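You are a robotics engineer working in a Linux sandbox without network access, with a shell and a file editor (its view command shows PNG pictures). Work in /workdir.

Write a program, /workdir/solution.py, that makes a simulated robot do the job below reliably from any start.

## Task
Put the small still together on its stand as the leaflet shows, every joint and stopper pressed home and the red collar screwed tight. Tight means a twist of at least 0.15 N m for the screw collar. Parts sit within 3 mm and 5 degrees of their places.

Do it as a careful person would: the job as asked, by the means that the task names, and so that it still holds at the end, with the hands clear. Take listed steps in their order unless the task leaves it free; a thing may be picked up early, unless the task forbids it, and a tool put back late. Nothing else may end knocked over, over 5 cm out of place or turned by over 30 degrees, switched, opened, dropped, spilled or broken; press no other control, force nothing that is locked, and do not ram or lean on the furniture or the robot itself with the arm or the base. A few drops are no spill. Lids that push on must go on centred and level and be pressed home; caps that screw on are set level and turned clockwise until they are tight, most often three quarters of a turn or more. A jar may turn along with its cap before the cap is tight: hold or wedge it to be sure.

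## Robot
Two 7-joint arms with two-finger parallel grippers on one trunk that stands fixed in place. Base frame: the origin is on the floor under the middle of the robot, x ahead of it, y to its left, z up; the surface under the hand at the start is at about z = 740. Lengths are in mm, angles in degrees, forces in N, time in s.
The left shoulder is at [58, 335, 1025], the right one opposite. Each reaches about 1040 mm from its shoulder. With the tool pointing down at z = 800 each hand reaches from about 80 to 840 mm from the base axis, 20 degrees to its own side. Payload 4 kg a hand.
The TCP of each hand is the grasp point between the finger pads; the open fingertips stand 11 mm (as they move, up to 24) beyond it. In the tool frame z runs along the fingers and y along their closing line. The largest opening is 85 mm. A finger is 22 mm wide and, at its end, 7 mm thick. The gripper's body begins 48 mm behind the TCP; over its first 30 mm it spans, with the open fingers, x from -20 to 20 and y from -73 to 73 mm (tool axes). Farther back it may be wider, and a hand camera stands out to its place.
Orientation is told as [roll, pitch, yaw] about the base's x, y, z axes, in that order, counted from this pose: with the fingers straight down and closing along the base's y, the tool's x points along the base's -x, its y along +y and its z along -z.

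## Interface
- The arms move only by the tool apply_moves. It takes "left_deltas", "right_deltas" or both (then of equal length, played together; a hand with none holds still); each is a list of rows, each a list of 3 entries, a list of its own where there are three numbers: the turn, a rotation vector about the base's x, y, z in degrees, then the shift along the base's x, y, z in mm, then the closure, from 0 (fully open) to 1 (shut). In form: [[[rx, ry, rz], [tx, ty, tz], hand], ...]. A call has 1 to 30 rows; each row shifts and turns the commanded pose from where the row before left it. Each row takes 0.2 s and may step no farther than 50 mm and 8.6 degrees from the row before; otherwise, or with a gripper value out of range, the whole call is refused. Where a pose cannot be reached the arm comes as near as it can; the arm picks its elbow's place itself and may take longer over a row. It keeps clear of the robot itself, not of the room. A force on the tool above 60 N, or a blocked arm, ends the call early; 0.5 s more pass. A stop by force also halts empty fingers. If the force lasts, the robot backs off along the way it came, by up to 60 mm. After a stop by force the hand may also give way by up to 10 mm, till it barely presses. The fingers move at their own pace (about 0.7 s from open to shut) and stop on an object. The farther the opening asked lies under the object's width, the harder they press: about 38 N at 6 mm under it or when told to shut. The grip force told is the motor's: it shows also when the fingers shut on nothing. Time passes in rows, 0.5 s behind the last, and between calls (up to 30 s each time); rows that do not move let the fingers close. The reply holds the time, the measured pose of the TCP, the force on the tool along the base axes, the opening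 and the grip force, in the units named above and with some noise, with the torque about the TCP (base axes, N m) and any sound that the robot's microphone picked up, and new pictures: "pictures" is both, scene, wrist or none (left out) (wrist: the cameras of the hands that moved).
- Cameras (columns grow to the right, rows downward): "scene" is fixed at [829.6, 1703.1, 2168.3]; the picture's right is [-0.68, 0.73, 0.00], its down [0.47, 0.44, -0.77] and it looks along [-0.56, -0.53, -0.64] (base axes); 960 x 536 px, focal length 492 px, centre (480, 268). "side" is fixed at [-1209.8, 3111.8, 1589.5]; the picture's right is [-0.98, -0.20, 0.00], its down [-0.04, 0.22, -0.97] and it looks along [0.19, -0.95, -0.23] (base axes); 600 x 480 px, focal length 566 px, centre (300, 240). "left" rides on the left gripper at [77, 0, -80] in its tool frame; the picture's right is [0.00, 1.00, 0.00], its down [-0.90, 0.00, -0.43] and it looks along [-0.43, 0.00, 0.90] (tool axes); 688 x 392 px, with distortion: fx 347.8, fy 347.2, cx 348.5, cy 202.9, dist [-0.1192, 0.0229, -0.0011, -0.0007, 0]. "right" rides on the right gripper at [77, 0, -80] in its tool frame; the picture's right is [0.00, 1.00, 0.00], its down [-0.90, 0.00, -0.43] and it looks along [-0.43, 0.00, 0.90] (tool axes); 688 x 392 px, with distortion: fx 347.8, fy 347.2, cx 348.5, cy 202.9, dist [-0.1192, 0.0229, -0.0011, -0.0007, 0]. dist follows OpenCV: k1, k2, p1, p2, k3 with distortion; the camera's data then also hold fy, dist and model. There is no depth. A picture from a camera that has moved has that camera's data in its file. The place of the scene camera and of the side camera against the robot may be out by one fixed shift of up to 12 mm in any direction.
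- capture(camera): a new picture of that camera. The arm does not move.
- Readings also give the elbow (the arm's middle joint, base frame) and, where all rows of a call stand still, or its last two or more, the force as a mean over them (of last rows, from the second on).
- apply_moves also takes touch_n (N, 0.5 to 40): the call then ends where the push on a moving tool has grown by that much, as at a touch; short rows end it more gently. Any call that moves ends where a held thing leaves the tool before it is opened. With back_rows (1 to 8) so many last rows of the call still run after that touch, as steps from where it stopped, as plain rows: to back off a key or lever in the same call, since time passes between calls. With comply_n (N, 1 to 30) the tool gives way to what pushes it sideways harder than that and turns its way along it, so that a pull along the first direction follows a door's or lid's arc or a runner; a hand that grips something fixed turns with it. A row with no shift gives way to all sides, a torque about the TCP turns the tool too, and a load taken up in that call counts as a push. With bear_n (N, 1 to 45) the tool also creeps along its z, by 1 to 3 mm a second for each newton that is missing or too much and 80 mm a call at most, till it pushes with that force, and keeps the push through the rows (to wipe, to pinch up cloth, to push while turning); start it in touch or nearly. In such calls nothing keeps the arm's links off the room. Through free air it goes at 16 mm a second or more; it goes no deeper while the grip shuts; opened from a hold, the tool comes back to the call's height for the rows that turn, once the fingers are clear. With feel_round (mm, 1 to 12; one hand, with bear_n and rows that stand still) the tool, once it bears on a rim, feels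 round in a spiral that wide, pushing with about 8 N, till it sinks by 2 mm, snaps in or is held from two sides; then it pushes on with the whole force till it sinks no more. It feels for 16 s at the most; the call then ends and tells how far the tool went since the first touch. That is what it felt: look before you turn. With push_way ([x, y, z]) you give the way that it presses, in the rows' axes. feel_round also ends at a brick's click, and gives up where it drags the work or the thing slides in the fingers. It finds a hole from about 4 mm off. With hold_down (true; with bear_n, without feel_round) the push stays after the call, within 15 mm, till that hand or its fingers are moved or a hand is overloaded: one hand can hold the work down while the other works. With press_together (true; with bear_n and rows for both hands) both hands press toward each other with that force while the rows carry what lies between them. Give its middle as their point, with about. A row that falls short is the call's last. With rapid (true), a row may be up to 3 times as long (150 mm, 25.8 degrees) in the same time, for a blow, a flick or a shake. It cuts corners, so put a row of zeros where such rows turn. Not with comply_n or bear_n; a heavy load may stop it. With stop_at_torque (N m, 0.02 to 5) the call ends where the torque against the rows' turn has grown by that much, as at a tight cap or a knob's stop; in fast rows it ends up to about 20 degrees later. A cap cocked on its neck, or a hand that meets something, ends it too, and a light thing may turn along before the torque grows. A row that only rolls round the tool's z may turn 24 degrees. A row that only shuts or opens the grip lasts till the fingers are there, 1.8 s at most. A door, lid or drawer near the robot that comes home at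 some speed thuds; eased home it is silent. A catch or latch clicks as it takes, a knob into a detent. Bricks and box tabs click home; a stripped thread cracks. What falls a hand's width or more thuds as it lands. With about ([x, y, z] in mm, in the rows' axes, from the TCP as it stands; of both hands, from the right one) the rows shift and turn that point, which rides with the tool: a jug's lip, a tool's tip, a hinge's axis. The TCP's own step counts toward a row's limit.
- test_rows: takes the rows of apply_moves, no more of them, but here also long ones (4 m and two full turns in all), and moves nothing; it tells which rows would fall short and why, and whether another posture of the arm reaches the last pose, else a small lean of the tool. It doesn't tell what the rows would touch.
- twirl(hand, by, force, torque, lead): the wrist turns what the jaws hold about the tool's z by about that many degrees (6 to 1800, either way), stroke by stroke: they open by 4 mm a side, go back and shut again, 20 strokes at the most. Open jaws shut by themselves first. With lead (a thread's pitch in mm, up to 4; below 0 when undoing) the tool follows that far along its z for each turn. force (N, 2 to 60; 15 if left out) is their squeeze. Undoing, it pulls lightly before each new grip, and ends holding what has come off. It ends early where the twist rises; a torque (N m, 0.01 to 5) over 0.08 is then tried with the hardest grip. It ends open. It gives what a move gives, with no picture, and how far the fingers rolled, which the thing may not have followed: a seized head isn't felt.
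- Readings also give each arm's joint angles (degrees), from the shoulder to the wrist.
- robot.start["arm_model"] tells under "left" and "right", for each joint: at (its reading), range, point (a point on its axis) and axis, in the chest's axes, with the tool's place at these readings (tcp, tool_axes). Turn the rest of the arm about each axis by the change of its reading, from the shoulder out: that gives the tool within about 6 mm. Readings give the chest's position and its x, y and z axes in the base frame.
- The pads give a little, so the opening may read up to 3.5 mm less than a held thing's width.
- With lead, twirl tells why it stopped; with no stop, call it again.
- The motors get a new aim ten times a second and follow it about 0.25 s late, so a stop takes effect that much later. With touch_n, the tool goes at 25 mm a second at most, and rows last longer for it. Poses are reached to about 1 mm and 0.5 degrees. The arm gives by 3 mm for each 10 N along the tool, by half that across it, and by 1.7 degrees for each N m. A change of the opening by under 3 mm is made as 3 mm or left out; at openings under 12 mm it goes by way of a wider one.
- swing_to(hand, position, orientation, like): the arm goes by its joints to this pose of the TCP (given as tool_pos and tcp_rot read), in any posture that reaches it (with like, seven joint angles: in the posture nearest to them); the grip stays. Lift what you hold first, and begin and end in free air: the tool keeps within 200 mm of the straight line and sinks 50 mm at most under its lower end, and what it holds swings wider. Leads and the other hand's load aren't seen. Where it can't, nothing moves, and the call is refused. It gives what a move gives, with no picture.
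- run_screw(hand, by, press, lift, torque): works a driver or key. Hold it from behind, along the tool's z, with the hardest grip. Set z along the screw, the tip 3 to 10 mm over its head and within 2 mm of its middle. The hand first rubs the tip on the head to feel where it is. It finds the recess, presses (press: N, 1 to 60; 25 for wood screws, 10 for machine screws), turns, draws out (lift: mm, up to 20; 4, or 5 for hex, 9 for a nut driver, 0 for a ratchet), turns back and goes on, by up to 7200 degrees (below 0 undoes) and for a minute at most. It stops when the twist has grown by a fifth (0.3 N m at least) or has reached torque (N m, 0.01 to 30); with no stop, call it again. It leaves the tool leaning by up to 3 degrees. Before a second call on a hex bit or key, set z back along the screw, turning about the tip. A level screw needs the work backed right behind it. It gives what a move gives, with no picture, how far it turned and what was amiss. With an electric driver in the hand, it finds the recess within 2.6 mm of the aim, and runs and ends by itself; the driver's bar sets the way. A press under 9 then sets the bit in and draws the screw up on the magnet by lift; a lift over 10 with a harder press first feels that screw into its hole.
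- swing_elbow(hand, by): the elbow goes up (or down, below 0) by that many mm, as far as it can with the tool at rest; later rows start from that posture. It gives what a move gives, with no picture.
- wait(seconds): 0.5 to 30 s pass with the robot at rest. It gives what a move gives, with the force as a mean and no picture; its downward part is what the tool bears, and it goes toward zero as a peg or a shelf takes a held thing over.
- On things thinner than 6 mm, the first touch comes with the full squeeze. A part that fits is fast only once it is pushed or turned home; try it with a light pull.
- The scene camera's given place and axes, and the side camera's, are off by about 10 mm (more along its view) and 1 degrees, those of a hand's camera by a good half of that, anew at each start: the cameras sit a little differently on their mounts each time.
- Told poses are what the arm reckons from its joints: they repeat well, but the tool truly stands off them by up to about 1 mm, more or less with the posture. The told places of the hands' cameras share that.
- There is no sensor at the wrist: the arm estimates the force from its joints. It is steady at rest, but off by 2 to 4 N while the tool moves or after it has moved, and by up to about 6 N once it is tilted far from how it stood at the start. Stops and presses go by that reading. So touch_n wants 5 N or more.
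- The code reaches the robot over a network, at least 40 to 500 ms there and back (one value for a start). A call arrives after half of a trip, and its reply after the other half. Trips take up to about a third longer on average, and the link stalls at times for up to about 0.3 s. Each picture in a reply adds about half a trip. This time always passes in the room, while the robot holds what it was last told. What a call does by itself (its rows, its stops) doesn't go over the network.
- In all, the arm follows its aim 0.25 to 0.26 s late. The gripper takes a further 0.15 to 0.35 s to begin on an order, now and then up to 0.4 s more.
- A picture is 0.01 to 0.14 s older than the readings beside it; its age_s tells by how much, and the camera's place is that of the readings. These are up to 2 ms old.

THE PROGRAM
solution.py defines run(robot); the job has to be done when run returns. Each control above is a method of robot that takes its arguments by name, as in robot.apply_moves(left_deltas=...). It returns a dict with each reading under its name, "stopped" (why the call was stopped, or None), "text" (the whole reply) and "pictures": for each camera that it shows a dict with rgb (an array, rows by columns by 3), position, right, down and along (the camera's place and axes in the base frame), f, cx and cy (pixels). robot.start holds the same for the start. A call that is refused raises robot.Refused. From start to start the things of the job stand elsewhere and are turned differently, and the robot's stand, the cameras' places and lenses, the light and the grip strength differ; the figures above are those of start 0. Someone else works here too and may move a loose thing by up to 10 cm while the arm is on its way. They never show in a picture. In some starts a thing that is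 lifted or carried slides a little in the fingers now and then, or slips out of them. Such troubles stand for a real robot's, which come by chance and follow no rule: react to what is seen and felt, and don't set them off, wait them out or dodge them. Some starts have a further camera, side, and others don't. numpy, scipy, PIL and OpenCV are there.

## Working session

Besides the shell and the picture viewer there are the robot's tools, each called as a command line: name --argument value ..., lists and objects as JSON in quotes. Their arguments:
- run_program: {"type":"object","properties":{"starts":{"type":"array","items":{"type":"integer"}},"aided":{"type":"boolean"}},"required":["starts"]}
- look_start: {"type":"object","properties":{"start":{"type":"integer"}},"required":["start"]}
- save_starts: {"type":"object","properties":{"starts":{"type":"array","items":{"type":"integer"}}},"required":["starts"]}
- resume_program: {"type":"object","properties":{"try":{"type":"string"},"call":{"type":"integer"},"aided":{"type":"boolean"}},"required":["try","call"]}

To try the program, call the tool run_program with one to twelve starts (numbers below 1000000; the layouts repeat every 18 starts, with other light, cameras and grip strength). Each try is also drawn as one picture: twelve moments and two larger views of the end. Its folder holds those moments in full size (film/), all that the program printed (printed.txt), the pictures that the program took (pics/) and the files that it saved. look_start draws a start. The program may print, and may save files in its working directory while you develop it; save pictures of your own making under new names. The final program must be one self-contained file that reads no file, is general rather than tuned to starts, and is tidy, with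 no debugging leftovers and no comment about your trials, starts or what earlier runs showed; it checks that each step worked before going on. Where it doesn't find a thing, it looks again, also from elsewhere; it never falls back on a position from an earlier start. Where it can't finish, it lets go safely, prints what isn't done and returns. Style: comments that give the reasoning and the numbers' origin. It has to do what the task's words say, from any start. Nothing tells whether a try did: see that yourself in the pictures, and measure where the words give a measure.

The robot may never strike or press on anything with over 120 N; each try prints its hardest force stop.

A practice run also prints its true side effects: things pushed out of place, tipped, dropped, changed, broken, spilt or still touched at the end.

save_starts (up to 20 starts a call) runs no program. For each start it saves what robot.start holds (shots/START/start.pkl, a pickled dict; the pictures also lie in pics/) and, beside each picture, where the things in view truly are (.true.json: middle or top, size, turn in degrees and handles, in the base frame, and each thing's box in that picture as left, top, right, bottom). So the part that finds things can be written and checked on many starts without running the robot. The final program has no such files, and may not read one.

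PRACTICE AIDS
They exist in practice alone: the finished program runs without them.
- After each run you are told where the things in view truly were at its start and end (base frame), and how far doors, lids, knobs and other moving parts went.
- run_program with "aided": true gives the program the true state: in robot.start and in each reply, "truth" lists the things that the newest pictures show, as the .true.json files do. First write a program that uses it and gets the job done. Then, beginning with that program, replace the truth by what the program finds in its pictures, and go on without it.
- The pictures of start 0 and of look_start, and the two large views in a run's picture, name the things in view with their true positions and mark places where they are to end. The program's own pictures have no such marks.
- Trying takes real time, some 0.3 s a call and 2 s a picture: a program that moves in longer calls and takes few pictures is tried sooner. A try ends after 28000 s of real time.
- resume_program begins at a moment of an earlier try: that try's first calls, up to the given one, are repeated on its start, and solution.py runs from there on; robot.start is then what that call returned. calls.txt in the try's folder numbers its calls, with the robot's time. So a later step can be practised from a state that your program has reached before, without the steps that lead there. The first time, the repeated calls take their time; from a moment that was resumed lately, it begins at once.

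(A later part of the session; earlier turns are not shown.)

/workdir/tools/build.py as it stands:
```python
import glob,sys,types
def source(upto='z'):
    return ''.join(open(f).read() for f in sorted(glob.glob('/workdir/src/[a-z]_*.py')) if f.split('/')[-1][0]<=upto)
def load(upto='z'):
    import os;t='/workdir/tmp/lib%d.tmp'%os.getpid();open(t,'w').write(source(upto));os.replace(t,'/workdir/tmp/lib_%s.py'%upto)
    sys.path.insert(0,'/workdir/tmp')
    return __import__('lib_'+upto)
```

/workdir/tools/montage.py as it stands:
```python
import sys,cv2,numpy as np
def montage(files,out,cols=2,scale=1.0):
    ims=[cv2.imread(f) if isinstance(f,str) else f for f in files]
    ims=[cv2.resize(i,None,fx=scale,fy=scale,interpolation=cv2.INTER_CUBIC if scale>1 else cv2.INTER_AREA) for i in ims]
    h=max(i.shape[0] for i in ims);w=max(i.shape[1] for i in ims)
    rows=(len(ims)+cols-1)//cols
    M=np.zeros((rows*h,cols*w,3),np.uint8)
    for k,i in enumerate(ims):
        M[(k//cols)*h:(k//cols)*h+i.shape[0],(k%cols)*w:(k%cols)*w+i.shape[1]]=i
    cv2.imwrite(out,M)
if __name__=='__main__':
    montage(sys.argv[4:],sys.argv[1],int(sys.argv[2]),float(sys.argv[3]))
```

```bash
cd /workdir && cat src/g_plan.py && cat tmp/dbg.py && cat tmp/t1.py
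```

```text
# ---------------------------------------------------------------- choosing grasps
# Costs have no unit: 1 is about as bad as a tool that leans by 60 degrees, or 8 mm less room than one would like.

BACK = 50.0  # how far a hand starts behind its grasp, and lifts a part before it carries it
HOVER = 14.0  # a part is lined up this far above the mouth that it goes into


@dataclass
class Grasps:
    """Tool poses in a part's frame, with the width held, the opening on the way there and a cost."""
    T: np.ndarray
    width: np.ndarray
    opening: np.ndarray
    cost: np.ndarray

    def __getitem__(self, which):
        return Grasps(self.T[which], self.width[which], self.opening[which], self.cost[which])

    def by_size(self):
        for width, opening in set(zip(self.width, self.opening)):
            yield width, opening, np.flatnonzero((self.width == width) & (self.opening == opening))


@dataclass
class Move:
    """A way to take a part from where it is to the pose goal."""
    arm: Arm
    grasp: Grasps
    goal: np.ndarray
    cost: float


def distinct(T):
    """The different ones among the poses, and which of these each pose is."""
    keys = np.round(T[..., :3, :].reshape(-1, 12) + 0.003, 2) @ np.sqrt(np.arange(2.5, 14))
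    _, first, which = np.unique(keys, return_index=True, return_inverse=True)
    return T.reshape(-1, 4, 4)[first], which.reshape(T.shape[:-2])


def across(length, width):
    """Grasps that close along y on a handle that runs up the z axis, and their costs. Each slants against
    the handle, which at some place crosses the pads' middle line at some depth behind their tips."""
    tip = fingertip(width)
    slant, place, depth, flip = (a.ravel() for a in np.meshgrid(
        np.radians(np.arange(0, 181, 15)), np.arange(length + 6, -7, -max(3.0, length / 9)), (1, 4, 8, 12, 17), (1, -1)))
    z = -np.stack([np.sin(slant), 0 * slant, np.cos(slant)], -1)
    G = distinct(pose(frame(z, np.cross(np.outer(flip, Y), z)), np.outer(place, Z) - (tip - depth)[:, None] * z))[0]
    x, _, behind = np.moveaxis(carry(inverse(G), np.outer(np.arange(0.25, length, 0.5), Z)) - tip * Z, -1, 0)
    touch = (np.abs(x) < 10.5) & (behind < -0.5) & (behind > -36)
    line = 0.5 * touch.sum(1)
    # A long line of touch in the pads' outer half holds best.
    off = np.hypot(*(np.sum(touch * v, 1) / (2 * line + 1e-9) for v in (x, behind + 11)))
    holds = line > min(3.9, 0.42 * length)
    return G[holds], (np.maximum(0, 16 - line) / 8 + off / 15)[holds]


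def grasps(name, T):
    """All grasps of a part at T that come from above and close within 30 degrees of level."""
    shape, handles, found = PARTS[name], [], []
    for r in (shape.rods[k] for k in HANDLES[name]):
        up = T[2, :3] if angle_between(T[2, :3], r.b - r.a) % 172 > 8 else X
        handles.append((pose(frame(r.b - r.a, up), r.a) @ spin(np.arange(0, 360, 15.0)), np.linalg.norm(r.b - r.a),
                        r.ra + r.rb, 1.5 * (r.ra != r.rb or r.b[0] == 45)))
    if name in ENDS:
        low, high, radius = ENDS[name]
        up = unit(T[2, :3] * (1, 1, 0) + 1e-6 * X)
        handles.append((pose(frame(up, np.cross(Z, up)), (low + high) / 2 * Z - radius * up) @ spin(np.array([0, 180.0])),
                        2 * radius, high - low, 1.0))
    for frames, length, width, dislike in handles:
        G, cost = across(length, width)
        G = frames[:, None] @ G
        lever = np.linalg.norm(carry(G, [(0, 0, fingertip(width) - 11)])[..., 0, :] - shape.middle, axis=-1)
        roll, down = np.abs(T[2] @ G)[..., 1], -(T[2] @ G)[..., 2]
        able, cost = (roll < 0.53) & (down > -0.1), cost + dislike + lever / 80 + 2 * roll
        # The fingers come 6 mm off either side, or where there is no room for that, 3 mm.
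        found += [(G[able], np.full(able.sum(), width), np.full(able.sum(), width + spare), cost[able] + extra)
                  for spare, extra in ((12, 0.0), (6, 1.5))]
    return Grasps(*(np.concatenate(column) for column in zip(*found)))


def tilt_cost(tool_z):
    return (np.degrees(np.arccos(np.clip(-tool_z, -1, 1))) / 60) ** 2


def pick_way(T):
    """The tool's poses on the way to the grasp T and up from it."""
    return np.array([*(T @ pose(p=-back * Z) for back in (BACK, 30, 15, 6, 0)), *(shifted(T, up * Z) for up in (10, 25, BACK))])


def place_way(T, rise):
    """The tool's poses on the way down to T from that much higher, and back out from there."""
    return np.array([*(shifted(T, up * Z) for up in np.linspace(rise, 0, 6)), *(T @ pose(p=-back * Z) for back in (6, 15, 25))])


class Planner:
    """Finds out how a part can be moved among the other things."""

    def __init__(self, name, arms, bench, things, shunned):
        self.name, self.arms, self.bench, self.things, self.shunned = name, arms, bench, things, shunned

    def costs(self, grasps, places):
        """For each arm, grasp and pose of the part, what it costs to have the hand there."""
        costs = np.full((len(self.arms), len(grasps.T), len(places)), np.inf)
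        for width, opening, some in grasps.by_size():
            T, which = distinct(places @ grasps.T[some, None])
            balls, cost = hand_balls(width, opening), np.full((len(self.arms), len(T)), np.inf)
            able = np.flatnonzero(room_for(balls, T, self.bench, 5) > 1.0)
            room = room_for(balls, T[able], self.things, 12)
            able, room = able[room > 0.8], room[room > 0.8]
            # An arm that reaches over to the other side crowds the other arm.
            cost[:, able] = [arm.strain(T[able]) + np.maximum(0, -arm.sign * T[able, 1, 3]) / 250 for arm in self.arms]
            cost[:, able] += (12 - room) / 8 + tilt_cost(T[able, 2, 2])
            # A hand that lies nearly flat on the table leaves its body too little room.
            cost += 8 * ((T[:, 2, 2] > -0.45) & (T[:, 2, 3] < TABLE + 45))
            for bad in self.shunned:
                cost += 3 * (np.abs((T - bad) * (60, 60, 60, 1)).max((1, 2)) < 20)
            costs[:, some] = cost[:, which]
        return costs

    def batches(self, T, goals):
        """The grasps that the hand can make on the part itself, the most promising first, each batch
        with the least that a move by one of them can cost."""
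        every = grasps(self.name, T)
        ups = np.unique(np.round(goals[:, 2, :3], 2), axis=0)
        least = every.cost + tilt_cost(every.T[:, :3, 2] @ T[2, :3]) + tilt_cost(every.T[:, :3, 2] @ ups.T).min(1)
        for batch in np.split(np.argsort(least), 300 * 2 ** np.arange(8)):
            some = every[batch]
            able = np.zeros(len(batch), bool)
            for width, opening, i in some.by_size():
                i = i[room_for(hand_balls(width), T @ some.T[i], self.bench, 5) > 1.0]
                able[i] = room_for(hand_balls(width + 1.5, opening), some.T[i], PARTS[self.name].solids, 5) > 0
                # An open finger that is still close to a branch or a nipple may catch on it as it leaves.
                spare = min(5, (opening - width) / 2)
                some.cost[i] += spare - room_for(hand_balls(opening), some.T[i], PARTS[self.name].solids, spare)
            if able.any():
                yield some[able], least[batch[0]]

    def guess(self, starts, goals, worst=9.0):
        """For each of several starts that differ by place and heading alone, about what a move from there costs."""
        best = np.full(len(starts), np.inf)
        for some, least in self.batches(starts[0], goals):
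            if least + 1 > min(worst, np.median(best), best.min() + 2):
                break
            costs = some.cost + self.costs(some, goals).min(2)
            few = np.argsort(costs.min(0))[:200]
            best = np.minimum(best, (costs[:, few, None] + self.costs(some[few], starts)).min((0, 1)))
        return best

    def move(self, T, goals, rise, dislike=0.0, worst=16.0):
        """The cheapest Move from T to one of the goals, coming down from rise above it, or None.
        With no rise, the part is only held."""
        best = Move(None, None, None, worst)
        # The less a part is turned, the shorter is its way through the air.
        dislike = dislike + np.linalg.norm(turn_of(goals[:, :3, :3] @ T[:3, :3].T), axis=1) / 300
        for some, least in self.batches(T, goals):
            if least + 1 + np.min(dislike) > best.cost:
                break
            first = some.cost + self.costs(some, T[None])[..., 0]
            able = (first < best.cost).any(0)
            costs = first[:, able, None] + self.costs(some[able], goals) + dislike
            for _ in range(40):
                if costs.min(initial=np.inf) > best.cost:
                    break
                best = min(best, self.try_cheapest(costs, some[able], T, goals, rise), key=lambda move: move.cost)
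        return best if best.arm else None

    def by_way_of(self, T, places, dislike, goals, rise, worst):
        """The cheapest Move to one of these places from which another leads on to the goals, or None.
        Its cost is that of both."""
        onward, sure = self.guess(places, goals), np.zeros(len(places), bool)
        for _ in range(8):
            move = self.move(T, places, HOVER, dislike + onward, worst)
            if not move:
                return None
            k = np.argmin(np.abs(places - move.goal).sum((1, 2)))
            if sure[k]:
                return move
            then = self.move(move.goal, goals, rise)
            sure[k], extra = True, then.cost - onward[k] if then else np.inf
            if extra < 1:
                return move
            # Places with the same heading are most likely as much worse than they seemed.
            alike = np.abs(places - move.goal)[:, :3, :3].max((1, 2)) < 0.01
            onward += np.where(alike & ~sure, min(extra, 6), 0)
            onward[k] += extra
        return None

    def try_cheapest(self, costs, some, T, goals, rise):
        """Goes through the whole ways of the cheapest entry in costs, and takes it out."""
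        a, g, k = np.unravel_index(np.argmin(costs), costs.shape)
        move, grasp = Move(self.arms[a], some[g], goals[k], costs[a, g, k]), some.T[g]
        world = Solids.union([self.bench, self.things])
        for at, way, empty, others in ((T, pick_way(T @ grasp)[:None if rise else 5], slice(5), T[None]),
                                       (goals[k], place_way(goals[k] @ grasp, rise), slice(6, None), goals)):
            clear = min(room_for(hand_balls(some.opening[g]), way[empty], Solids.union([world, PARTS[self.name].solids.at(at)])).min(),
                        room_for(hand_balls(some.width[g]), way, world).min()) > 0.5
            extra = max(0, move.arm.reach(way[None], world)[1][0] - move.arm.strain(at @ grasp)) if clear else np.inf
            move.cost += extra
            if extra > 0.5:
                # What is wrong with this pose is most likely wrong with those right beside it, too.
                apart = np.abs((others @ some.T[:, None] - at @ grasp) * (60, 60, 60, 1)).max((-1, -2))
                costs[a] += np.where(apart < (12 if clear else 2), extra, 0)
        costs[a, g, k] = np.inf
        return move

import pickle,time,re,base64,zlib
TRUE={"heating block":"heating block","cork mat":"cork mat","flask":"boiling flask","cooling block":"cooling block","column":"fractionating column","receiver":"graduated receiver","gauze":"copper gauze roll","adaptor":"vent adaptor","sleeve":"lagging sleeve","condenser":"coil condenser","drying tube":"drying tube","bridge":"still bridge","plug":"vent plug","bush":"sealing bush","stopper":"joint stopper","collar":"screw collar","thermometer":"stem thermometer"}
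TRUTH={};CALLS=[0];JOB=[];START={};CLOCK=[0];FINE=False
np.set_printoptions(precision=1,suppress=True,linewidth=200)
def say(*a):
    t=' '.join('%.2f'%x if isinstance(x,(float,np.floating)) else re.sub(r'\s+',' ',str(x)).replace('[ ','[').replace('-0. ','0 ').replace('. ',' ').replace('.]',']') for x in a if x is not None)
    with open('say.txt','a') as f: f.write('%d %s%s\n'%(CALLS[0],t,'' if t[0]==' ' else ' @%d'%CLOCK[0]))
def off(name,T):
    t=TRUTH.get(TRUE.get(name))
    if t: return 'err%s t%s'%(carry(T,[PARTS[name].middle])[0]-t['centre'],t.get('tilt'))
class Spy:
    def __init__(s,r): s.r=r;s.start={**START,**r.start};s.Refused=r.Refused
    def __getattr__(s,n):
        def f(**k):
            try: r=getattr(s.r,n)(**k)
            except s.r.Refused as e: say('  refused',n,str(e));raise
            CALLS[0]+=1;CLOCK[0]=r.get('clock',CLOCK[0])
            tr=r.get('truth') or []
            for t in (tr['things'] if isinstance(tr,dict) else tr): TRUTH[t['name']]=t
            odd=[l for l in r['text'].split('\n') if l and not re.match(r'(left|right)[_ ]|clock|chest|taken|stops so far|stopped in row \d+ \(\w+ hand\): the force on the tool changed by as',l)]
            if odd and n!='capture' and n!='twirl': say('  note',' | '.join(odd)[:200])
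            with open('text.txt','a') as f: f.write('#%d %s %s\n%s\n'%(CALLS[0],n,{a:b for a,b in k.items() if 'deltas' not in a and a not in('position','orientation','like')},r['text']))
            return r
        return f
_view=Arm.view
def view(self):
    v=_view(self)
    if JOB:
        j=JOB[0];v.call=CALLS[0]
        pickle.dump(dict(side=self.side,lens=v.lens,told=v.told,gap=v.gap,grey=self.eye.grey,mount=self.eye.mount,shift=self.eye.shift,places=dict(j.places),fitted=list(j.fitted),truth=dict(TRUTH),jpg=cv2.imencode('.jpg',v.rgb,[1,96,cv2.IMWRITE_JPEG_SAMPLING_FACTOR,cv2.IMWRITE_JPEG_SAMPLING_FACTOR_444])[1],
            arms=[(a.T,a.q,a.gap,a.holds,a.grip) for a in j.arms]),open('v%04d.pkl'%CALLS[0],'wb'))
    return v
Arm.view=view
_press=Arm.press
def press(self,force,give,step=3.0):
    out,z0,rows=[],self.T[2,3],self.rows
    def logged(*a,**k):
        r=rows(*a,**k);out.append('%.1f:%.0f'%(self.T[2,3]-z0,self.force[2]));side.append(self.force[:2]);return r
    self.rows,side=logged,[]
    try: return _press(self,force,give,1.5 if FINE else step)
    finally: del self.rows;say('  press',' '.join(out),side[-2] if len(side)>1 else None)
Arm.press=press
def wrap_log(name):
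    f=getattr(Job,name)
    def g(self,*a,**k):
        before=dict(self.places);r=f(self,*a,**k)
        ch=[n for n in PARTS if (n in before)!=(n in self.places) or n in before and np.abs(before[n]-self.places[n]).max()>0.01]
        def bad(n):
            t=TRUTH.get(TRUE[n]);return not t or np.linalg.norm(carry(self.places[n],[PARTS[n].middle])[0]-t['centre'])>3.5
        if len(ch)>8: ch=[n for n in ch if n not in self.places or TRUTH and bad(n)]
        say(name,[x for x in a if isinstance(x,str)],'; '.join('%s %s'%(n,'%s t%d %s'%(carry(self.places[n],[PARTS[n].middle])[0].round(),angle_between(self.places[n][:3,2],Z),off(n,self.places[n]) or '') if n in self.places else 'gone') for n in ch),'missing',sorted(self.missing()));return r
    setattr(Job,name,g)
wrap_log('take_stock');wrap_log('inspect')
_advance=Job.advance
def advance(self,step):
    if not any(a.holds for a in self.arms):
        pickle.dump(dict(start={k:v for k,v in START.items() if k!='pictures' and k!='truth'},places=self.places,fitted=self.fitted,arms=[(a.eye.mount,a.eye.shift,a.eye.grey,a.lag,a.closure) for a in self.arms],calls=CALLS[0]),open('s%04d.pkl'%CALLS[0],'wb'))
    return _advance(self,step)
Job.advance=advance
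_init=Job.__init__
def init(self,robot): _init(self,robot);JOB.append(self)
Job.__init__=init
_run=run
def run(robot):
    import traceback
    if 'RESUME' in globals():
        S=pickle.loads(zlib.decompress(base64.b64decode(RESUME[min(RESUME,key=lambda t:abs(t-robot.start['clock']))])));START.update(S['start']);CALLS[0]=S['calls']
        K=Kinematics.__init__;Kinematics.__init__=lambda s,start,side:K(s,S['start'],side)
        def prepare(self):
            self.places,self.fitted=S['places'],S['fitted'];self.room=room_round(self.places['stand'][:3,3]);self.unfound=self.missing();self.home=set(self.fitted)
            for a,x in zip(self.arms,S['arms']): a.eye.mount,a.eye.shift,a.eye.grey,a.lag,a.closure=x
            for a in self.arms: a.set_gap(OPEN*(1-a.closure))
            if 'patch' in globals(): patch(self)
        Job.prepare=prepare;_do=Job.do;Job.do=lambda s,step:None if step.name in s.home else _do(s,step)
    else: START.update(robot.start)
    try: _run(Spy(robot))
    except Exception: say(traceback.format_exc()[-700:]);print(traceback.format_exc()[-300:])
    print('cpu',round(time.process_time()),'calls',CALLS[0],'fitted',len(JOB[0].fitted))
import sys;sys.path.insert(0,'/workdir/tools')
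from common import *
np.set_printoptions(precision=1)
def row(T,st,names):
    return ' '.join('%s %d,%d,%d t%s;'%(n[:4],*(np.array(T[TRUE[n]]['centre'])-st-(x,y,0)),T[TRUE[n]].get('tilt')) for n,x,y in names)
for s in map(int,sys.argv[2:]):
    fs=sorted(glob.glob(f'runs/{sys.argv[1]}_start{s}/v*.pkl'))
    D=[pickle.load(open(f,'rb')) for f in fs]
    p=D[-1]['places']['stand'][:3,3];st=np.array([round((p[0]-545)/50)*50+545,round((p[1]-12)/50)*50+12,0])
    print(s,st,p)
    for upto in ('drying tube','bridge','plug','bush','stopper','collar','thermometer'):
        dd=[x for x in D if x['fitted'][-1:]==[upto]]
        if dd: print('   %-7s'%upto[:7],row(dd[-1]['truth'],st,[(n,x,y) for n,x,y in [('heating block',0,60),('flask',0,60),('column',0,60),('cooling block',0,-60),('receiver',0,-60),('condenser',7,-60),('bridge',0,0),('collar',0,60),('stopper',0,-60),('plug',0,-105)] if n in dd[-1]['fitted']]))
```

```bash
cd /workdir && cat tools/common.py tools/state.py | head -80; grep -n "after\|bush" runs/016_start52/say.txt | tail -30
```

```text
import os
os.environ['OPENBLAS_NUM_THREADS']='1';os.environ['OMP_NUM_THREADS']='1'
import sys,pickle,glob,time
sys.path.insert(0,'/workdir/tools')
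import build
globals().update({k:v for k,v in vars(build.load(os.environ.get('UPTO','z'))).items() if not k.startswith('__')})
from montage import montage
np.set_printoptions(precision=2,suppress=True,linewidth=190)
LOGS={int(f.split('start')[1].split('/')[0]):f for f in glob.glob('/workdir/runs/00[56]*/log.pkl')}
def overlay(view,items,scale=2,reach=2,box=None,gain=1.0):
    im=np.clip(cv2.resize(view.rgb[...,::-1],None,fx=scale,fy=scale,interpolation=cv2.INTER_CUBIC)*gain,0,255).astype(np.uint8)
    for shape,T in items:
        e=find_edges(shape,T[None],view,reach)
        uv=view.project(e.points[0])[0];a=e.agreement(1.5)[0]
        for p,s,w in zip(uv,e.shows[0],a):
            if s: cv2.circle(im,tuple(np.round(((p+0.5)*scale-0.5)*16).astype(int)),16,(0,255,0) if w>0.5 else (0,0,255),-1,cv2.LINE_AA,4)
    if box is not None:
        c,half,size=box;uv,_,px=view.project(np.array(c,float));h=half/px*scale;uv=(uv+0.5)*scale-0.5;s=size/(2*h)
        im=cv2.warpAffine(im,np.array([[s,0,size/2-s*uv[0]],[0,s,size/2-s*uv[1]]]),(size,size),flags=cv2.INTER_LINEAR)
    return im
def bench(c=(570,0)): return Solids.box((c[0]-320,c[1]-603,700),(c[0]+440,c[1]+600,738))
TRUE={"heating block":"heating block","cork mat":"cork mat","flask":"boiling flask","cooling block":"cooling block","column":"fractionating column","receiver":"graduated receiver","gauze":"copper gauze roll","adaptor":"vent adaptor","sleeve":"lagging sleeve","condenser":"coil condenser","drying tube":"drying tube","bridge":"still bridge","plug":"vent plug","bush":"sealing bush","stopper":"joint stopper","collar":"screw collar","thermometer":"stem thermometer"}
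def truth_of(s):
    import json
    T={}
    for f in glob.glob(f'/workdir/shots/{s}/pics/*.true.json'):
        for t in json.load(open(f))['things']: T[t['name']]=t
    if s in LOGS: T.update(pickle.load(open(LOGS[s],'rb'))[1])
    return T
def load_run(s):
    log,TR=pickle.load(open(LOGS[s],'rb'));eyes={k:Eye() for k in SIDES};E,P=pickle.load(open('/workdir/tmp/fix.pkl','rb'))[s]
    for k,(m,sh) in zip(SIDES,E): eyes[k].mount,eyes[k].shift=m,sh+[0,0,0.7]
    V=[View(e['pic'],eyes[e['side']],e['gap']) for e in log]
    for v,e in zip(V,log): v.tag=e['tag']
    return V,truth_of(s)
def load_view(f,eyes={}):
    d=pickle.load(open(f,'rb'));v=View.__new__(View);e=eyes.setdefault((os.path.dirname(f),d['side']),Eye());e.mount,e.shift=d['mount'],d['shift']
    v.rgb,v.lens,v.told,v.gap,v.eye,v.grey,v.d=cv2.imdecode(d['jpg'],1),d['lens'],d['told'],d['gap'],e,d.get('grey',e.grey),d;v.other_arm=Solids();return v
def views_of(run,*calls):
    run=glob.glob('/workdir/runs/'+run+'*')[0] if not os.path.isdir('/workdir/runs/'+run) else '/workdir/runs/'+run
    fs=sorted(glob.glob(run+'/v*.pkl'));num=np.array([int(f[-8:-4]) for f in fs])
    out=[]
    for c in calls:
        c,n=c if isinstance(c,tuple) else (c,1)
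        out+=[load_view(f) for f in np.array(fs)[num<=c][-n:]]
    return out
def load_survey(run):
    "calibrated survey views of a run, the places found, and the truth"
    places,E,TR=pickle.load(open('/workdir/tmp/b_%s.pkl'%run,'rb'))
    V=[load_view(f,{}) for f in sorted(glob.glob('/workdir/runs/'+run+'/v*.pkl'))[8:8+len(E)]];eyes={k:Eye() for k in SIDES}
    for v,(m,s,g) in zip(V,E): v.eye=eyes[v.d['side']];v.eye.mount,v.eye.shift,v.eye.grey,v.grey=m,s,g,g
    b=Bench.__new__(Bench);b.places=dict(places);b.fitted=[];b.weak=[];b.inspect=lambda n:b.weak.append(n)
    return b,V,TR
SURVEYS=sorted(f[15:-4] for f in glob.glob('/workdir/tmp/b_0*.pkl'))
import sys;sys.path.insert(0,'/workdir/tools')
from fake import *
def restore(f):
    S=pickle.load(open(f,'rb'));n=int(f.split('start')[1].split('/')[0])%18
    r=Fake(n);r.start=r.r={**r.start,**S['start']};r.r=dict(r.start);r.kin={k:Kinematics(r.start,k) for k in SIDES}
    j=r.job=Job(r);j.places,j.fitted=S['places'],S['fitted'];j.home=set(j.fitted);j.room=room_round(j.places['stand'][:3,3])
    for a in j.arms: j.park(a)
    return j
18:102  after 0.77 [-1.3 0.4 -1.2] 0.13 err[-1.5 0.5 -1.2] t0
28:143  after 0.66 [0.2 0.1 -0.4] 1.51 err[0.7 0.3 -0.4] t0
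37:174  after 0.59 [-0.7 -0.7 2.9] 1.82 err[0.3 -0.3 2.9] t0
46:213  after 0.69 [0.2 0.3 -0.1] 0.26 err[-0.3 0.4 -0.1] t0
65:288  after 0.56 [-0.2 -0.5 3.4] 1.39 err[0.4 -0.2 3.4] t0
74:322  after 0.64 [-1.5 -0.7 -0.3] 0.13 err[-0.6 0.4 -0.8] t0
96:424  after 0.82 [-0.5 -1.2 -0.7] 0.91 err[-0.2 0 -0.2] t0
166:723 bush right True 5.70 [594.5 172.1 1034.5] 30.00 tilts 30.00 30.00 @1516
178:781  after 0.23 [0.9 -0.2 0.1] 0.05 err[1.4 2.9 -1.4] t46
179:790  after 0.26 [0.3 -0.9 1 ] 1.00 err[1 2.2 -0.5] t46
206:897  after 0.76 [2.1 -2.9 7.6] 0.38 err[1.5 0.2 -0.1] t0
207:911  after 0.80 [0.4 -2.3 8.2] 0.37 err[0 0.8 0.5] t0
```

```bash
cd /workdir && cat src/e_vision.py
```

```text
# ---------------------------------------------------------------- seeing

class View:
    """One picture of a hand's camera. eye is the object that knows how that camera truly sits."""

    def __init__(self, picture, eye, gap):
        self.rgb, self.eye, self.gap = np.ascontiguousarray(picture["rgb"]), eye, gap
        self.lens = [picture["f"], picture["fy"], picture["cx"], picture["cy"], *picture["dist"]]
        self.told = pose(frame(picture["along"], picture["right"]), picture["position"]) @ inverse(CAMERA)
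        self.grey, self.other_arm = eye.grey, Solids()

    @property
    def tool(self):
        return shifted(self.told, self.eye.shift)

    @property
    def camera(self):
        return self.tool @ self.eye.mount

    def project(self, points):
        """Pixels of points, whether they lie in the picture, and the size of a pixel there."""
        fx, fy, cx, cy, k1, k2, p1, p2, _ = self.lens
        C = self.camera
        x, y, depth = np.moveaxis((points - C[:3, 3]) @ C[:3, :3], -1, 0)
        x, y = x / np.maximum(depth, 1), y / np.maximum(depth, 1)
        r2 = x * x + y * y
        bulge = 1 + k1 * r2 + k2 * r2 * r2
        u = cx + fx * (x * bulge + 2 * p1 * x * y + p2 * (r2 + 2 * x * x))
        v = cy + fy * (y * bulge + 2 * p2 * x * y + p1 * (r2 + 2 * y * y))
        rows, columns = self.rgb.shape[:2]
        inside = (depth > 30) & (r2 < 2.2) & (u > 3) & (v > 3) & (u < columns - 4) & (v < rows - 4)
        return np.stack([u, v], -1), inside, depth / fx

    def sample(self, pixels):
        flat = np.clip(pixels, -9, 2000).reshape(-1, pixels.shape[-2], 2).astype(np.float32)
        parts = [cv2.remap(self.rgb, flat[i:i + 30000], None, cv2.INTER_LINEAR, borderMode=cv2.BORDER_REPLICATE)
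                 for i in range(0, len(flat), 30000)]
        return np.concatenate(parts).reshape(pixels.shape[:-1] + (3,)).astype(np.float32)

    def cover(self, solids):
        """The mask of the pixels that these solids cover."""
        fx, fy, cx, cy, *dist = self.lens
        rows, columns = self.rgb.shape[:2]
        pixels = np.dstack(np.meshgrid(np.arange(1.5, columns, 4), np.arange(1.5, rows, 4)))
        rays = cv2.undistortPoints(pixels.reshape(-1, 1, 2), np.array([[fx, 0, cx], [0, fy, cy], [0, 0, 1]]), np.array(dist))
        ends = carry(self.camera, 2000 * np.pad(rays[:, 0], ((0, 0), (0, 1)), constant_values=1))
        hit = solids.cross(self.camera[:3, 3], ends, grow=1.5).reshape(pixels.shape[:2])
        return cv2.resize(hit.astype(np.float32), (columns, rows)) > 0.2

    def classify(self, bench, covered):
        """Gives each pixel one bit for each colour that it may have, judged against the grey of the bench
        where these solids don't cover it."""
        self.blind = self.cover(hand_solids(self.gap).at(self.tool))
        on_bench = self.cover(bench) & ~self.blind
        light = np.log(cv2.GaussianBlur(self.rgb, (0, 0), 0.8).astype(np.float32) + 10)
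        seen = light[::4, ::4][(on_bench & ~self.cover(covered))[::4, ::4]]
        if len(seen) > 500:
            # The table is the most common colour there and is darker than the things that cover it.
            self.eye.grey = np.median(seen[seen.sum(1) <= np.percentile(seen.sum(1), 70)], 0)
        self.grey = self.eye.grey
        light -= self.grey.astype(np.float32)
        bright = light.mean(-1)
        hue = light - bright[..., None]
        strength = np.linalg.norm(hue, axis=-1)
        # Sheen and shadows change the table's brightness slowly, so that is followed from place to place.
        small, plain, around = bright[::4, ::4], ((strength < 0.15) & on_bench)[::4, ::4], 0.0
        for _ in range(6):
            weight = (plain & (np.abs(small - around) < 0.15)).astype(np.float32)
            around = cv2.GaussianBlur(weight * small, (0, 0), 5) / (cv2.GaussianBlur(weight, (0, 0), 5) + 0.02)
        bright -= cv2.resize(around, bright.shape[::-1])
        # Where one channel is over-exposed, a colour comes out paler and less true.
        pale = (self.rgb.max(-1) > 240) & (self.rgb.min(-1) < 225)
        least = np.maximum(np.where(pale, 0.92, 0.97) * strength, np.where(pale, 0.16, 0.23))
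        tests = [hue @ unit(v).astype(np.float32) > np.maximum(least, 0.65 * (name == "copper")) for name, v in HUES.items()]
        tests += [(bright > 0.17) & (strength < 0.25), (bright < -0.25) & (strength < 0.3)]
        self.classes = sum(test.astype(np.uint16) << bit for bit, test in enumerate(tests))
        self.unknown = np.where(on_bench, 0, 0xFFFF).astype(np.uint16)


class Eye:
    """How a hand's camera truly sits on the tool, and how far that arm stands off its told places."""

    def __init__(self):
        self.mount, self.shift, self.grey = CAMERA.copy(), np.zeros(3), np.log([110.0, 115.0, 125.0])


MIX = np.array(list(MIXES.values()), np.float32)


def find_edges(shape, T, view, reach, screens=None):
    """Looks for the edges of a shape at each of the poses T within reach pixels of where they should be.
    Gives for each edge point its place, its way out, how far out the edge was found, that finding's
    weight, and whether the point can be seen at all."""
    eye = view.camera[:3, 3]
    points, ways, shows, colours, groups = shape.outline(carry(inverse(T), [eye])[:, 0])
    points, ways = points @ np.swapaxes(T[:, :3, :3], 1, 2) + T[:, None, :3, 3], ways @ np.swapaxes(T[:, :3, :3], 1, 2)
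    pixels, inside, size = view.project(points)
    shows &= inside
    if screens is not None:
        shows[shows] = ~screens.cross(points[shows], eye, grow=1.0)
    offset, weight = np.zeros((2,) + shows.shape)
    if shows.any():
        step = view.project(points[shows] + size[shows, None] * ways[shows])[0] - pixels[shows]
        line = view.sample(pixels[shows][:, None] + np.arange(-reach - 2, reach + 3)[:, None] * step[:, None])
        # Dividing by the line's own mean takes out the exposure and the colour cast.
        colours = np.broadcast_to(colours, shows.shape)[shows]
        glare = np.log(line[:, -2:].mean(1) + 10).mean(1) > view.grey.mean() + 0.5
        line = np.einsum("nsc,nc->ns", line, MIX[colours] / (line.mean(1) + 15))
        fall = line[:, :-2] - line[:, 2:]
        # Before the white stand or leaflet, frosted glass may as well be the darker side of its edge.
        either = glare & (colours == COLOURS.index("white")) & bool(shape.rods)
        fall[either] = np.abs(fall[either])
        peak = (fall[:, 1:-1] >= fall[:, :-2]) & (fall[:, 1:-1] >= fall[:, 2:])
        nearness = np.exp(-0.5 * (np.arange(-reach, reach + 1) / (0.5 + 0.6 * reach)) ** 2)
        best = np.argmax(peak * np.minimum(fall[:, 1:-1], 0.6 + 0.1 * fall[:, 1:-1]) * nearness, 1)
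        rows = np.arange(len(best))
        a, b, c = (fall[rows, best + k] for k in range(3))
        offset[shows] = (best - reach + np.clip((c - a) / np.maximum(2 * (2 * b - a - c), 1e-3), -0.5, 0.5)) * size[shows]
        weight[shows] = peak[rows, best] * np.clip((b - 0.08) / 0.2, 0, 1)
    return Edges(points, ways, offset, weight, shows, size, groups)


@dataclass
class Edges:
    points: np.ndarray
    ways: np.ndarray
    offset: np.ndarray
    weight: np.ndarray
    shows: np.ndarray
    size: np.ndarray
    groups: np.ndarray

    def agreement(self, within):
        """The weights, lowered where an edge lies more than so many pixels off."""
        return self.weight / (1 + (self.offset / (within * self.size)) ** 2) ** 2

    def slopes(self, about):
        """How each offset changes with a turn (in radians) about that point and with a shift."""
        return np.concatenate([np.cross(self.points - about[..., None, :], self.ways), self.ways], -1)


def nudged(T, step, about):
    R = turn(np.degrees(step[..., :3]))
    return pose(R, step[..., 3:] + about - np.einsum("...ij,...j->...i", R, about)) @ T


def twist(T, T0, point):
    """The turn (in radians) from T0 to T and the shift of a point that rides with them."""
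    R = T[..., :3, :3] @ np.swapaxes(T0[..., :3, :3], -1, -2)
    return np.concatenate([np.radians(turn_of(R)), (carry(T, [point]) - carry(T0, [point]))[..., 0, :]], -1)


def doubt(tilt, yaw, across, up):
    """The information matrix of a pose that is unsure by so many degrees and mm."""
    return np.diag(1 / np.array([*np.radians([tilt, tilt, yaw]), across, across, up]) ** 2)


def fit(shape, T, views, sure, screens=None, reaches=(6, 4, 3, 2, 2)):
    """Moves each of the poses T till the shape's edges lie on those of the pictures; sure is the
    information on the poses given. Returns the poses, and for each and each group of edges the count
    of points that agree and of those that could be seen."""
    T0, T = T, T.copy()
    hands = [Solids.union([hand_solids(v.gap).at(v.tool), v.other_arm, screens or Solids()]) for v in views]
    for i, reach in enumerate((*reaches, 1)):
        middle = carry(T, [shape.middle])[:, 0]
        A = np.broadcast_to(sure, (len(T), 6, 6)).copy()
        b = -np.einsum("nij,nj->ni", A, twist(T, T0, shape.middle))
        agree, seen = np.zeros((2, len(T), shape.groups))
        for view, hand in zip(views, hands):
            near = view.project(carry(T, shape.solids.T[:, :3, 3]))[1].any(1)
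            if near.any():
                e = find_edges(shape, T[near], view, reach, hand)
                J, w = e.slopes(middle[near]), e.agreement(0.5 + 0.5 * reach) / e.size ** 2
                A[near] += np.swapaxes(J * w[..., None], 1, 2) @ J
                b[near] += np.einsum("npi,np->ni", J, w * e.offset)
                member = np.eye(shape.groups)[e.groups]
                agree[near] += e.agreement(2.0) @ member
                seen[near] += e.shows @ member
        if i == len(reaches):
            return T, agree, seen
        # The small damping keeps ways that no edge tells about, such as a round part's roll, from drifting.
        T = nudged(T, np.linalg.solve(A + doubt(10, 10, 5, 5), b[..., None])[..., 0], middle)


def best_fit(shape, T, views, sure, screens, tries=np.eye(4)[None]):
    """The best of the fits that start from T, moved by each of the tries, and its share of edges found."""
    found, agree, seen = fit(shape, T @ tries, views, sure, screens, (7, 5, 4, 3, 2, 2))
    score = agree.sum(1) / (seen.sum(1) + 6)
    # Of two fits that are about as good, the one nearer to T is taken.
    best = np.argmax(score - np.abs(carry(found, shape.marks) - carry(T, shape.marks)).max((1, 2)) / 200)
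    return found[best], score[best]


class Volume:
    """How well the pictures agree, cell by cell above the table, that a colour is there."""
    CELL = 4.0

    def __init__(self, views, low, high):
        self.views, self.low, self.layers = views, np.array(low, float), {}
        self.grid = np.stack(np.meshgrid(*(np.arange(a, b, self.CELL) for a, b in zip(low, high)), indexing="ij"), -1)

    def layer(self, colour, height):
        """The score of each cell in the layer with that number, from 0 to 1."""
        if colour.startswith("not "):
            return 1 - self.layer(colour[4:], height)
        if height not in self.layers:
            points = np.dstack([self.grid, np.full(self.grid.shape[:2], height * self.CELL)])
            self.layers[height] = bits = []
            for view in self.views:
                pixels, inside, _ = view.project(points)
                u, v = np.round(pixels[inside]).astype(int).T
                bits.append((inside, view.classes[v, u] & ~view.unknown[v, u], ~view.unknown[v, u]))
        if (colour, height) not in self.layers:
            yes, known = np.zeros((2,) + self.grid.shape[:2], np.float32)
            for inside, classes, told in self.layers[height]:
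                yes[inside] += classes >> COLOURS.index(colour) & 1
                known[inside] += told >> COLOURS.index(colour) & 1
            self.layers[colour, height] = cv2.GaussianBlur((yes + 0.1) / (known + 0.3), (3, 3), 0.6)
        return self.layers[colour, height]

    def guesses(self, shape, rest, yaws, taken, count=8):
        """The most likely places of a shape that rests in this way and doesn't run through what is taken,
        each with the share of probes met."""
        if np.abs(carry(rest, shape.marks)[:, :2]).max() < 1:
            yaws = np.array([0, 45.0])  # an upright round part is the same all round
        local, turned = np.array([p for p, _ in shape.probes], float), spin(yaws) @ rest
        heights = np.round(carry(rest, local)[:, 2] / self.CELL).astype(int)
        layers = [self.layer(colour, h) for (_, colour), h in zip(shape.probes, heights)]
        wanted = np.array([colour in COLOURS for _, colour in shape.probes])
        scores, poses = [], []
        # Three probes take turns to lead, since the place of one may be hidden.
        for lead in np.flatnonzero(wanted)[np.unique(np.linspace(0, wanted.sum() - 8, 3).astype(int) // 4 * 4)]:
            cells, first = np.argwhere(layers[lead] > 0.45), carry(turned, local[[lead]]) * (1, 1, 0)
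            cells = cells[taken.distance(np.c_[self.low + cells * self.CELL, np.full(len(cells), heights[lead] * self.CELL)], 2) > 0]
            met = np.zeros((2, len(cells), len(yaws)), np.float32)
            for k, offset in enumerate(np.round((carry(turned, local) - first)[..., :2] / self.CELL).swapaxes(0, 1)):
                i, j = np.moveaxis(np.clip(cells[:, None] + offset.astype(int), 0, np.array(layers[k].shape) - 1), -1, 0)
                met[int(wanted[k])] += layers[k][i, j] / np.sum(wanted == wanted[k])
            cell, yaw = np.unravel_index(np.argsort(-met[0] * met[1], axis=None)[:1500], met[0].shape)
            scores.append(met.prod(0)[cell, yaw])
            poses.append(shifted(turned[yaw], np.pad(self.low + cells[cell] * self.CELL, ((0, 0), (0, 1))) - first[yaw, 0]))
        T = np.concatenate(poses)
        marks, found = carry(T, shape.marks), []
        score = np.concatenate(scores) * (taken.distance(carry(T, shape.core), 1).min(1) > -4)
        while len(found) < count and score.max(initial=0) > 0.2:
            k = np.argmax(score)
            found.append((score[k], T[k]))
            score = score * (np.linalg.norm(marks - marks[k], axis=-1).max(-1) > 9)
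        return found


def calibrate(views, things, reaches=(8, 6, 4, 3, 2, 2, 2)):
    """Fits both cameras' mounts, both arms' shifts and the poses of these things (pairs of shape and
    pose) to all views at once. The hand's own fingers tell where its camera sits, the things seen from
    several places how it is turned. Returns the poses."""
    eyes = list({id(v.eye): v.eye for v in views}.values())
    poses = [T for _, T in things]
    count = 9 * len(eyes) + 6 * len(things)
    for reach in reaches:
        A, b = np.zeros((count, count)), np.zeros(count)
        for view in views:
            k, R, place = 9 * eyes.index(view.eye), view.tool[:3, :3], view.camera[:3, 3]
            hand = hand_solids(view.gap).at(view.tool)
            for i, (shape, T) in enumerate([(finger_shape(view.gap), view.tool), *zip((s for s, _ in things), poses)]):
                e = find_edges(shape, T[None], view, reach, hand if i else None)
                J = np.zeros((e.offset.shape[1], count))
                J[:, k:k + 6] = -(e.slopes(place[None])[0].reshape(-1, 2, 3) @ R).reshape(-1, 6)
                if i:
                    J[:, k + 6:k + 9] = -e.ways[0]
                    J[:, 9 * len(eyes) + 6 * i - 6:][:, :6] = e.slopes(T[None, :3, 3])[0]
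                w = (e.agreement(0.5 + 0.5 * reach) / e.size ** 2)[0]
                A, b = A + (J.T * w) @ J, b + (J.T * w) @ e.offset[0]
        for n, eye in enumerate(eyes):
            # The task gives about 6 mm and 0.6 degrees for a mount and 1 mm for an arm.
            k = 9 * n
            A[k:k + 9, k:k + 9] += block_diag(doubt(0.6, 0.6, 6, 6), np.eye(3) * 2)
            b[k:k + 9] -= np.concatenate([doubt(0.6, 0.6, 6, 6) @ twist(eye.mount, CAMERA, (0, 0, 0)), 2 * eye.shift])
        for n, T in enumerate(poses):
            k = 9 * len(eyes) + 6 * n
            # The first thing stands on the table, whose height fixes how far the cameras sit behind the fingers.
            sure = doubt(0.02, 5, 10, 10 if n else 0.05)
            A[k:k + 6, k:k + 6] += sure
            b[k:k + 6] -= sure @ np.append(np.cross(Z, T[:3, 2]), (T[2, 3] - TABLE) * Z)
        step = np.linalg.solve(A, b)
        for n, eye in enumerate(eyes):
            eye.mount = nudged(eye.mount, step[9 * n:9 * n + 6], eye.mount[:3, 3])
            eye.shift = eye.shift + step[9 * n + 6:9 * n + 9]
        poses = [nudged(T, s, T[:3, 3]) for T, s in zip(poses, step[9 * len(eyes):].reshape(-1, 6))]
    return poses


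def rough_mount(views):
    """A first guess at a camera's place from its views of the fingers: the shift, out of all within 28 mm,
    that puts most of their edges on edges of the pictures. Gives the share of those edges."""
    eye = views[0].eye
    for span, step, reach in ((28, 4.0, 7), (4, 1.0, 3)):
        shifts = np.array(list(itertools.product(np.arange(-span, span + step, step), repeat=3)))
        edges = [find_edges(finger_shape(view.gap), view.tool @ pose(p=-shifts), view, reach) for view in views]
        share = np.concatenate([e.agreement(1.5 * reach) for e in edges], 1).mean(1)
        eye.mount = shifted(eye.mount, shifts[np.argmax(share)])
    return share.max()


def resting(name, tilt, roll, floor):
    """The pose in which a part, rolled about its z and then tilted, touches a level floor."""
    R = turn([0, tilt, 0]) @ turn([0, 0, roll])
    return pose(R, (0, 0, floor - (PARTS[name].hull @ R.T)[:, 2].min()))


def usual_rests(name, table):
    """The ways in which a part stands or lies by itself, on the table or in its rack."""
    rests = [resting(name, *way, table) for way in [(0, 0), *RESTS.get(name, [] if name in SQUAT else [(90, 0)])]]
    return rests + ([pose(p=(0, 0, table + IN_RACK[name]))] if name in IN_RACK else [])


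def odd_rests(name, table):
    """All other ways, in steps that the edge fit can bridge: leaning, or up on something."""
    rolls = np.arange(0, 360, 30.0) if name in BRANCHED else [0.0]
    return [resting(name, tilt, roll, table + up)
            for tilt in np.arange(0, 181, 15.0) for roll in (rolls if 0 < tilt < 180 else [0.0]) for up in (0, 8, 16, 24)]


def colour_match(shape, T, views):
    """For each pose, the share of its probes that show their colour in the views."""
    points = carry(T, [p for p, colour in shape.probes if colour in COLOURS])
    bits = np.array([COLOURS.index(colour) for _, colour in shape.probes if colour in COLOURS])
    yes, known = np.zeros((2, len(T)))
    for view in views:
        pixels, inside, _ = view.project(points)
        u, v = np.moveaxis(np.round(pixels * inside[..., None]).astype(int), -1, 0)
        inside &= ~view.blind[v, u]
        yes += (inside * (view.classes[v, u] >> bits & 1)).sum(1)
        known += inside.sum(1)
    return yes / (known + 1)


def search(shape, volume, rests, sure, screens=None, taken=Solids(), yaws=np.arange(0, 360, 5.0), most=24):
    """Poses of a shape in the volume's views, the best first, each with a score from 0 to 1."""
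    guesses = sorted((g for rest in rests for g in volume.guesses(shape, rest, yaws, taken)), key=lambda g: -g[0])
    if not guesses:
        return []
    T0 = np.array([T for _, T in guesses[:most]])
    T, agree, seen = fit(shape, T0, volume.views, sure, screens)
    # A fit that had to leave its rest by far has taken another thing for this one.
    strain = np.einsum("ni,ij,nj->n", *(lambda t: (t, sure, t))(twist(T, T0, shape.middle)))
    score = np.exp(np.log((agree + 1) / (seen + 6)).mean(1)) * np.sqrt(colour_match(shape, T, volume.views)) / (1 + strain / 60)
    return [(score[i], T[i]) for i in np.argsort(-score)]


def share_out(candidates):
    """Picks from these triples of score, name and pose one for each part, so that no two run through each
    other and the sum of the scores is highest. The frosted joints of all glass parts look alike, so a
    part that explains more of them counts for more."""
    worth = np.array([score * (1 + 0.3 * PARTS[name].groups) for score, name, _ in candidates])
    clash = np.array([[name == other for _, other, _ in candidates] for _, name, _ in candidates])
    cores = [carry(T, PARTS[name].core) for _, name, T in candidates]
    for row, (_, name, T) in zip(clash, candidates):
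        depth = PARTS[name].solids.at(T).distance(np.concatenate(cores), 1)
        row |= np.minimum.reduceat(depth, np.cumsum([0, *map(len, cores[:-1])])) < -2
    clash, order = clash | clash.T, list(np.argsort(-worth))

    def greedy(order):
        chosen, free = [], np.ones(len(worth), bool)
        for k in order:
            if free[k]:
                chosen, free = [*chosen, k], free & ~clash[k]
        return chosen
    best = greedy(order)
    # Each candidate in turn is given the first choice.
    for k in order:
        best = max(best, greedy([k, *best, *order]), key=lambda chosen: worth[chosen].sum())
    return [candidates[k] for k in best]
```

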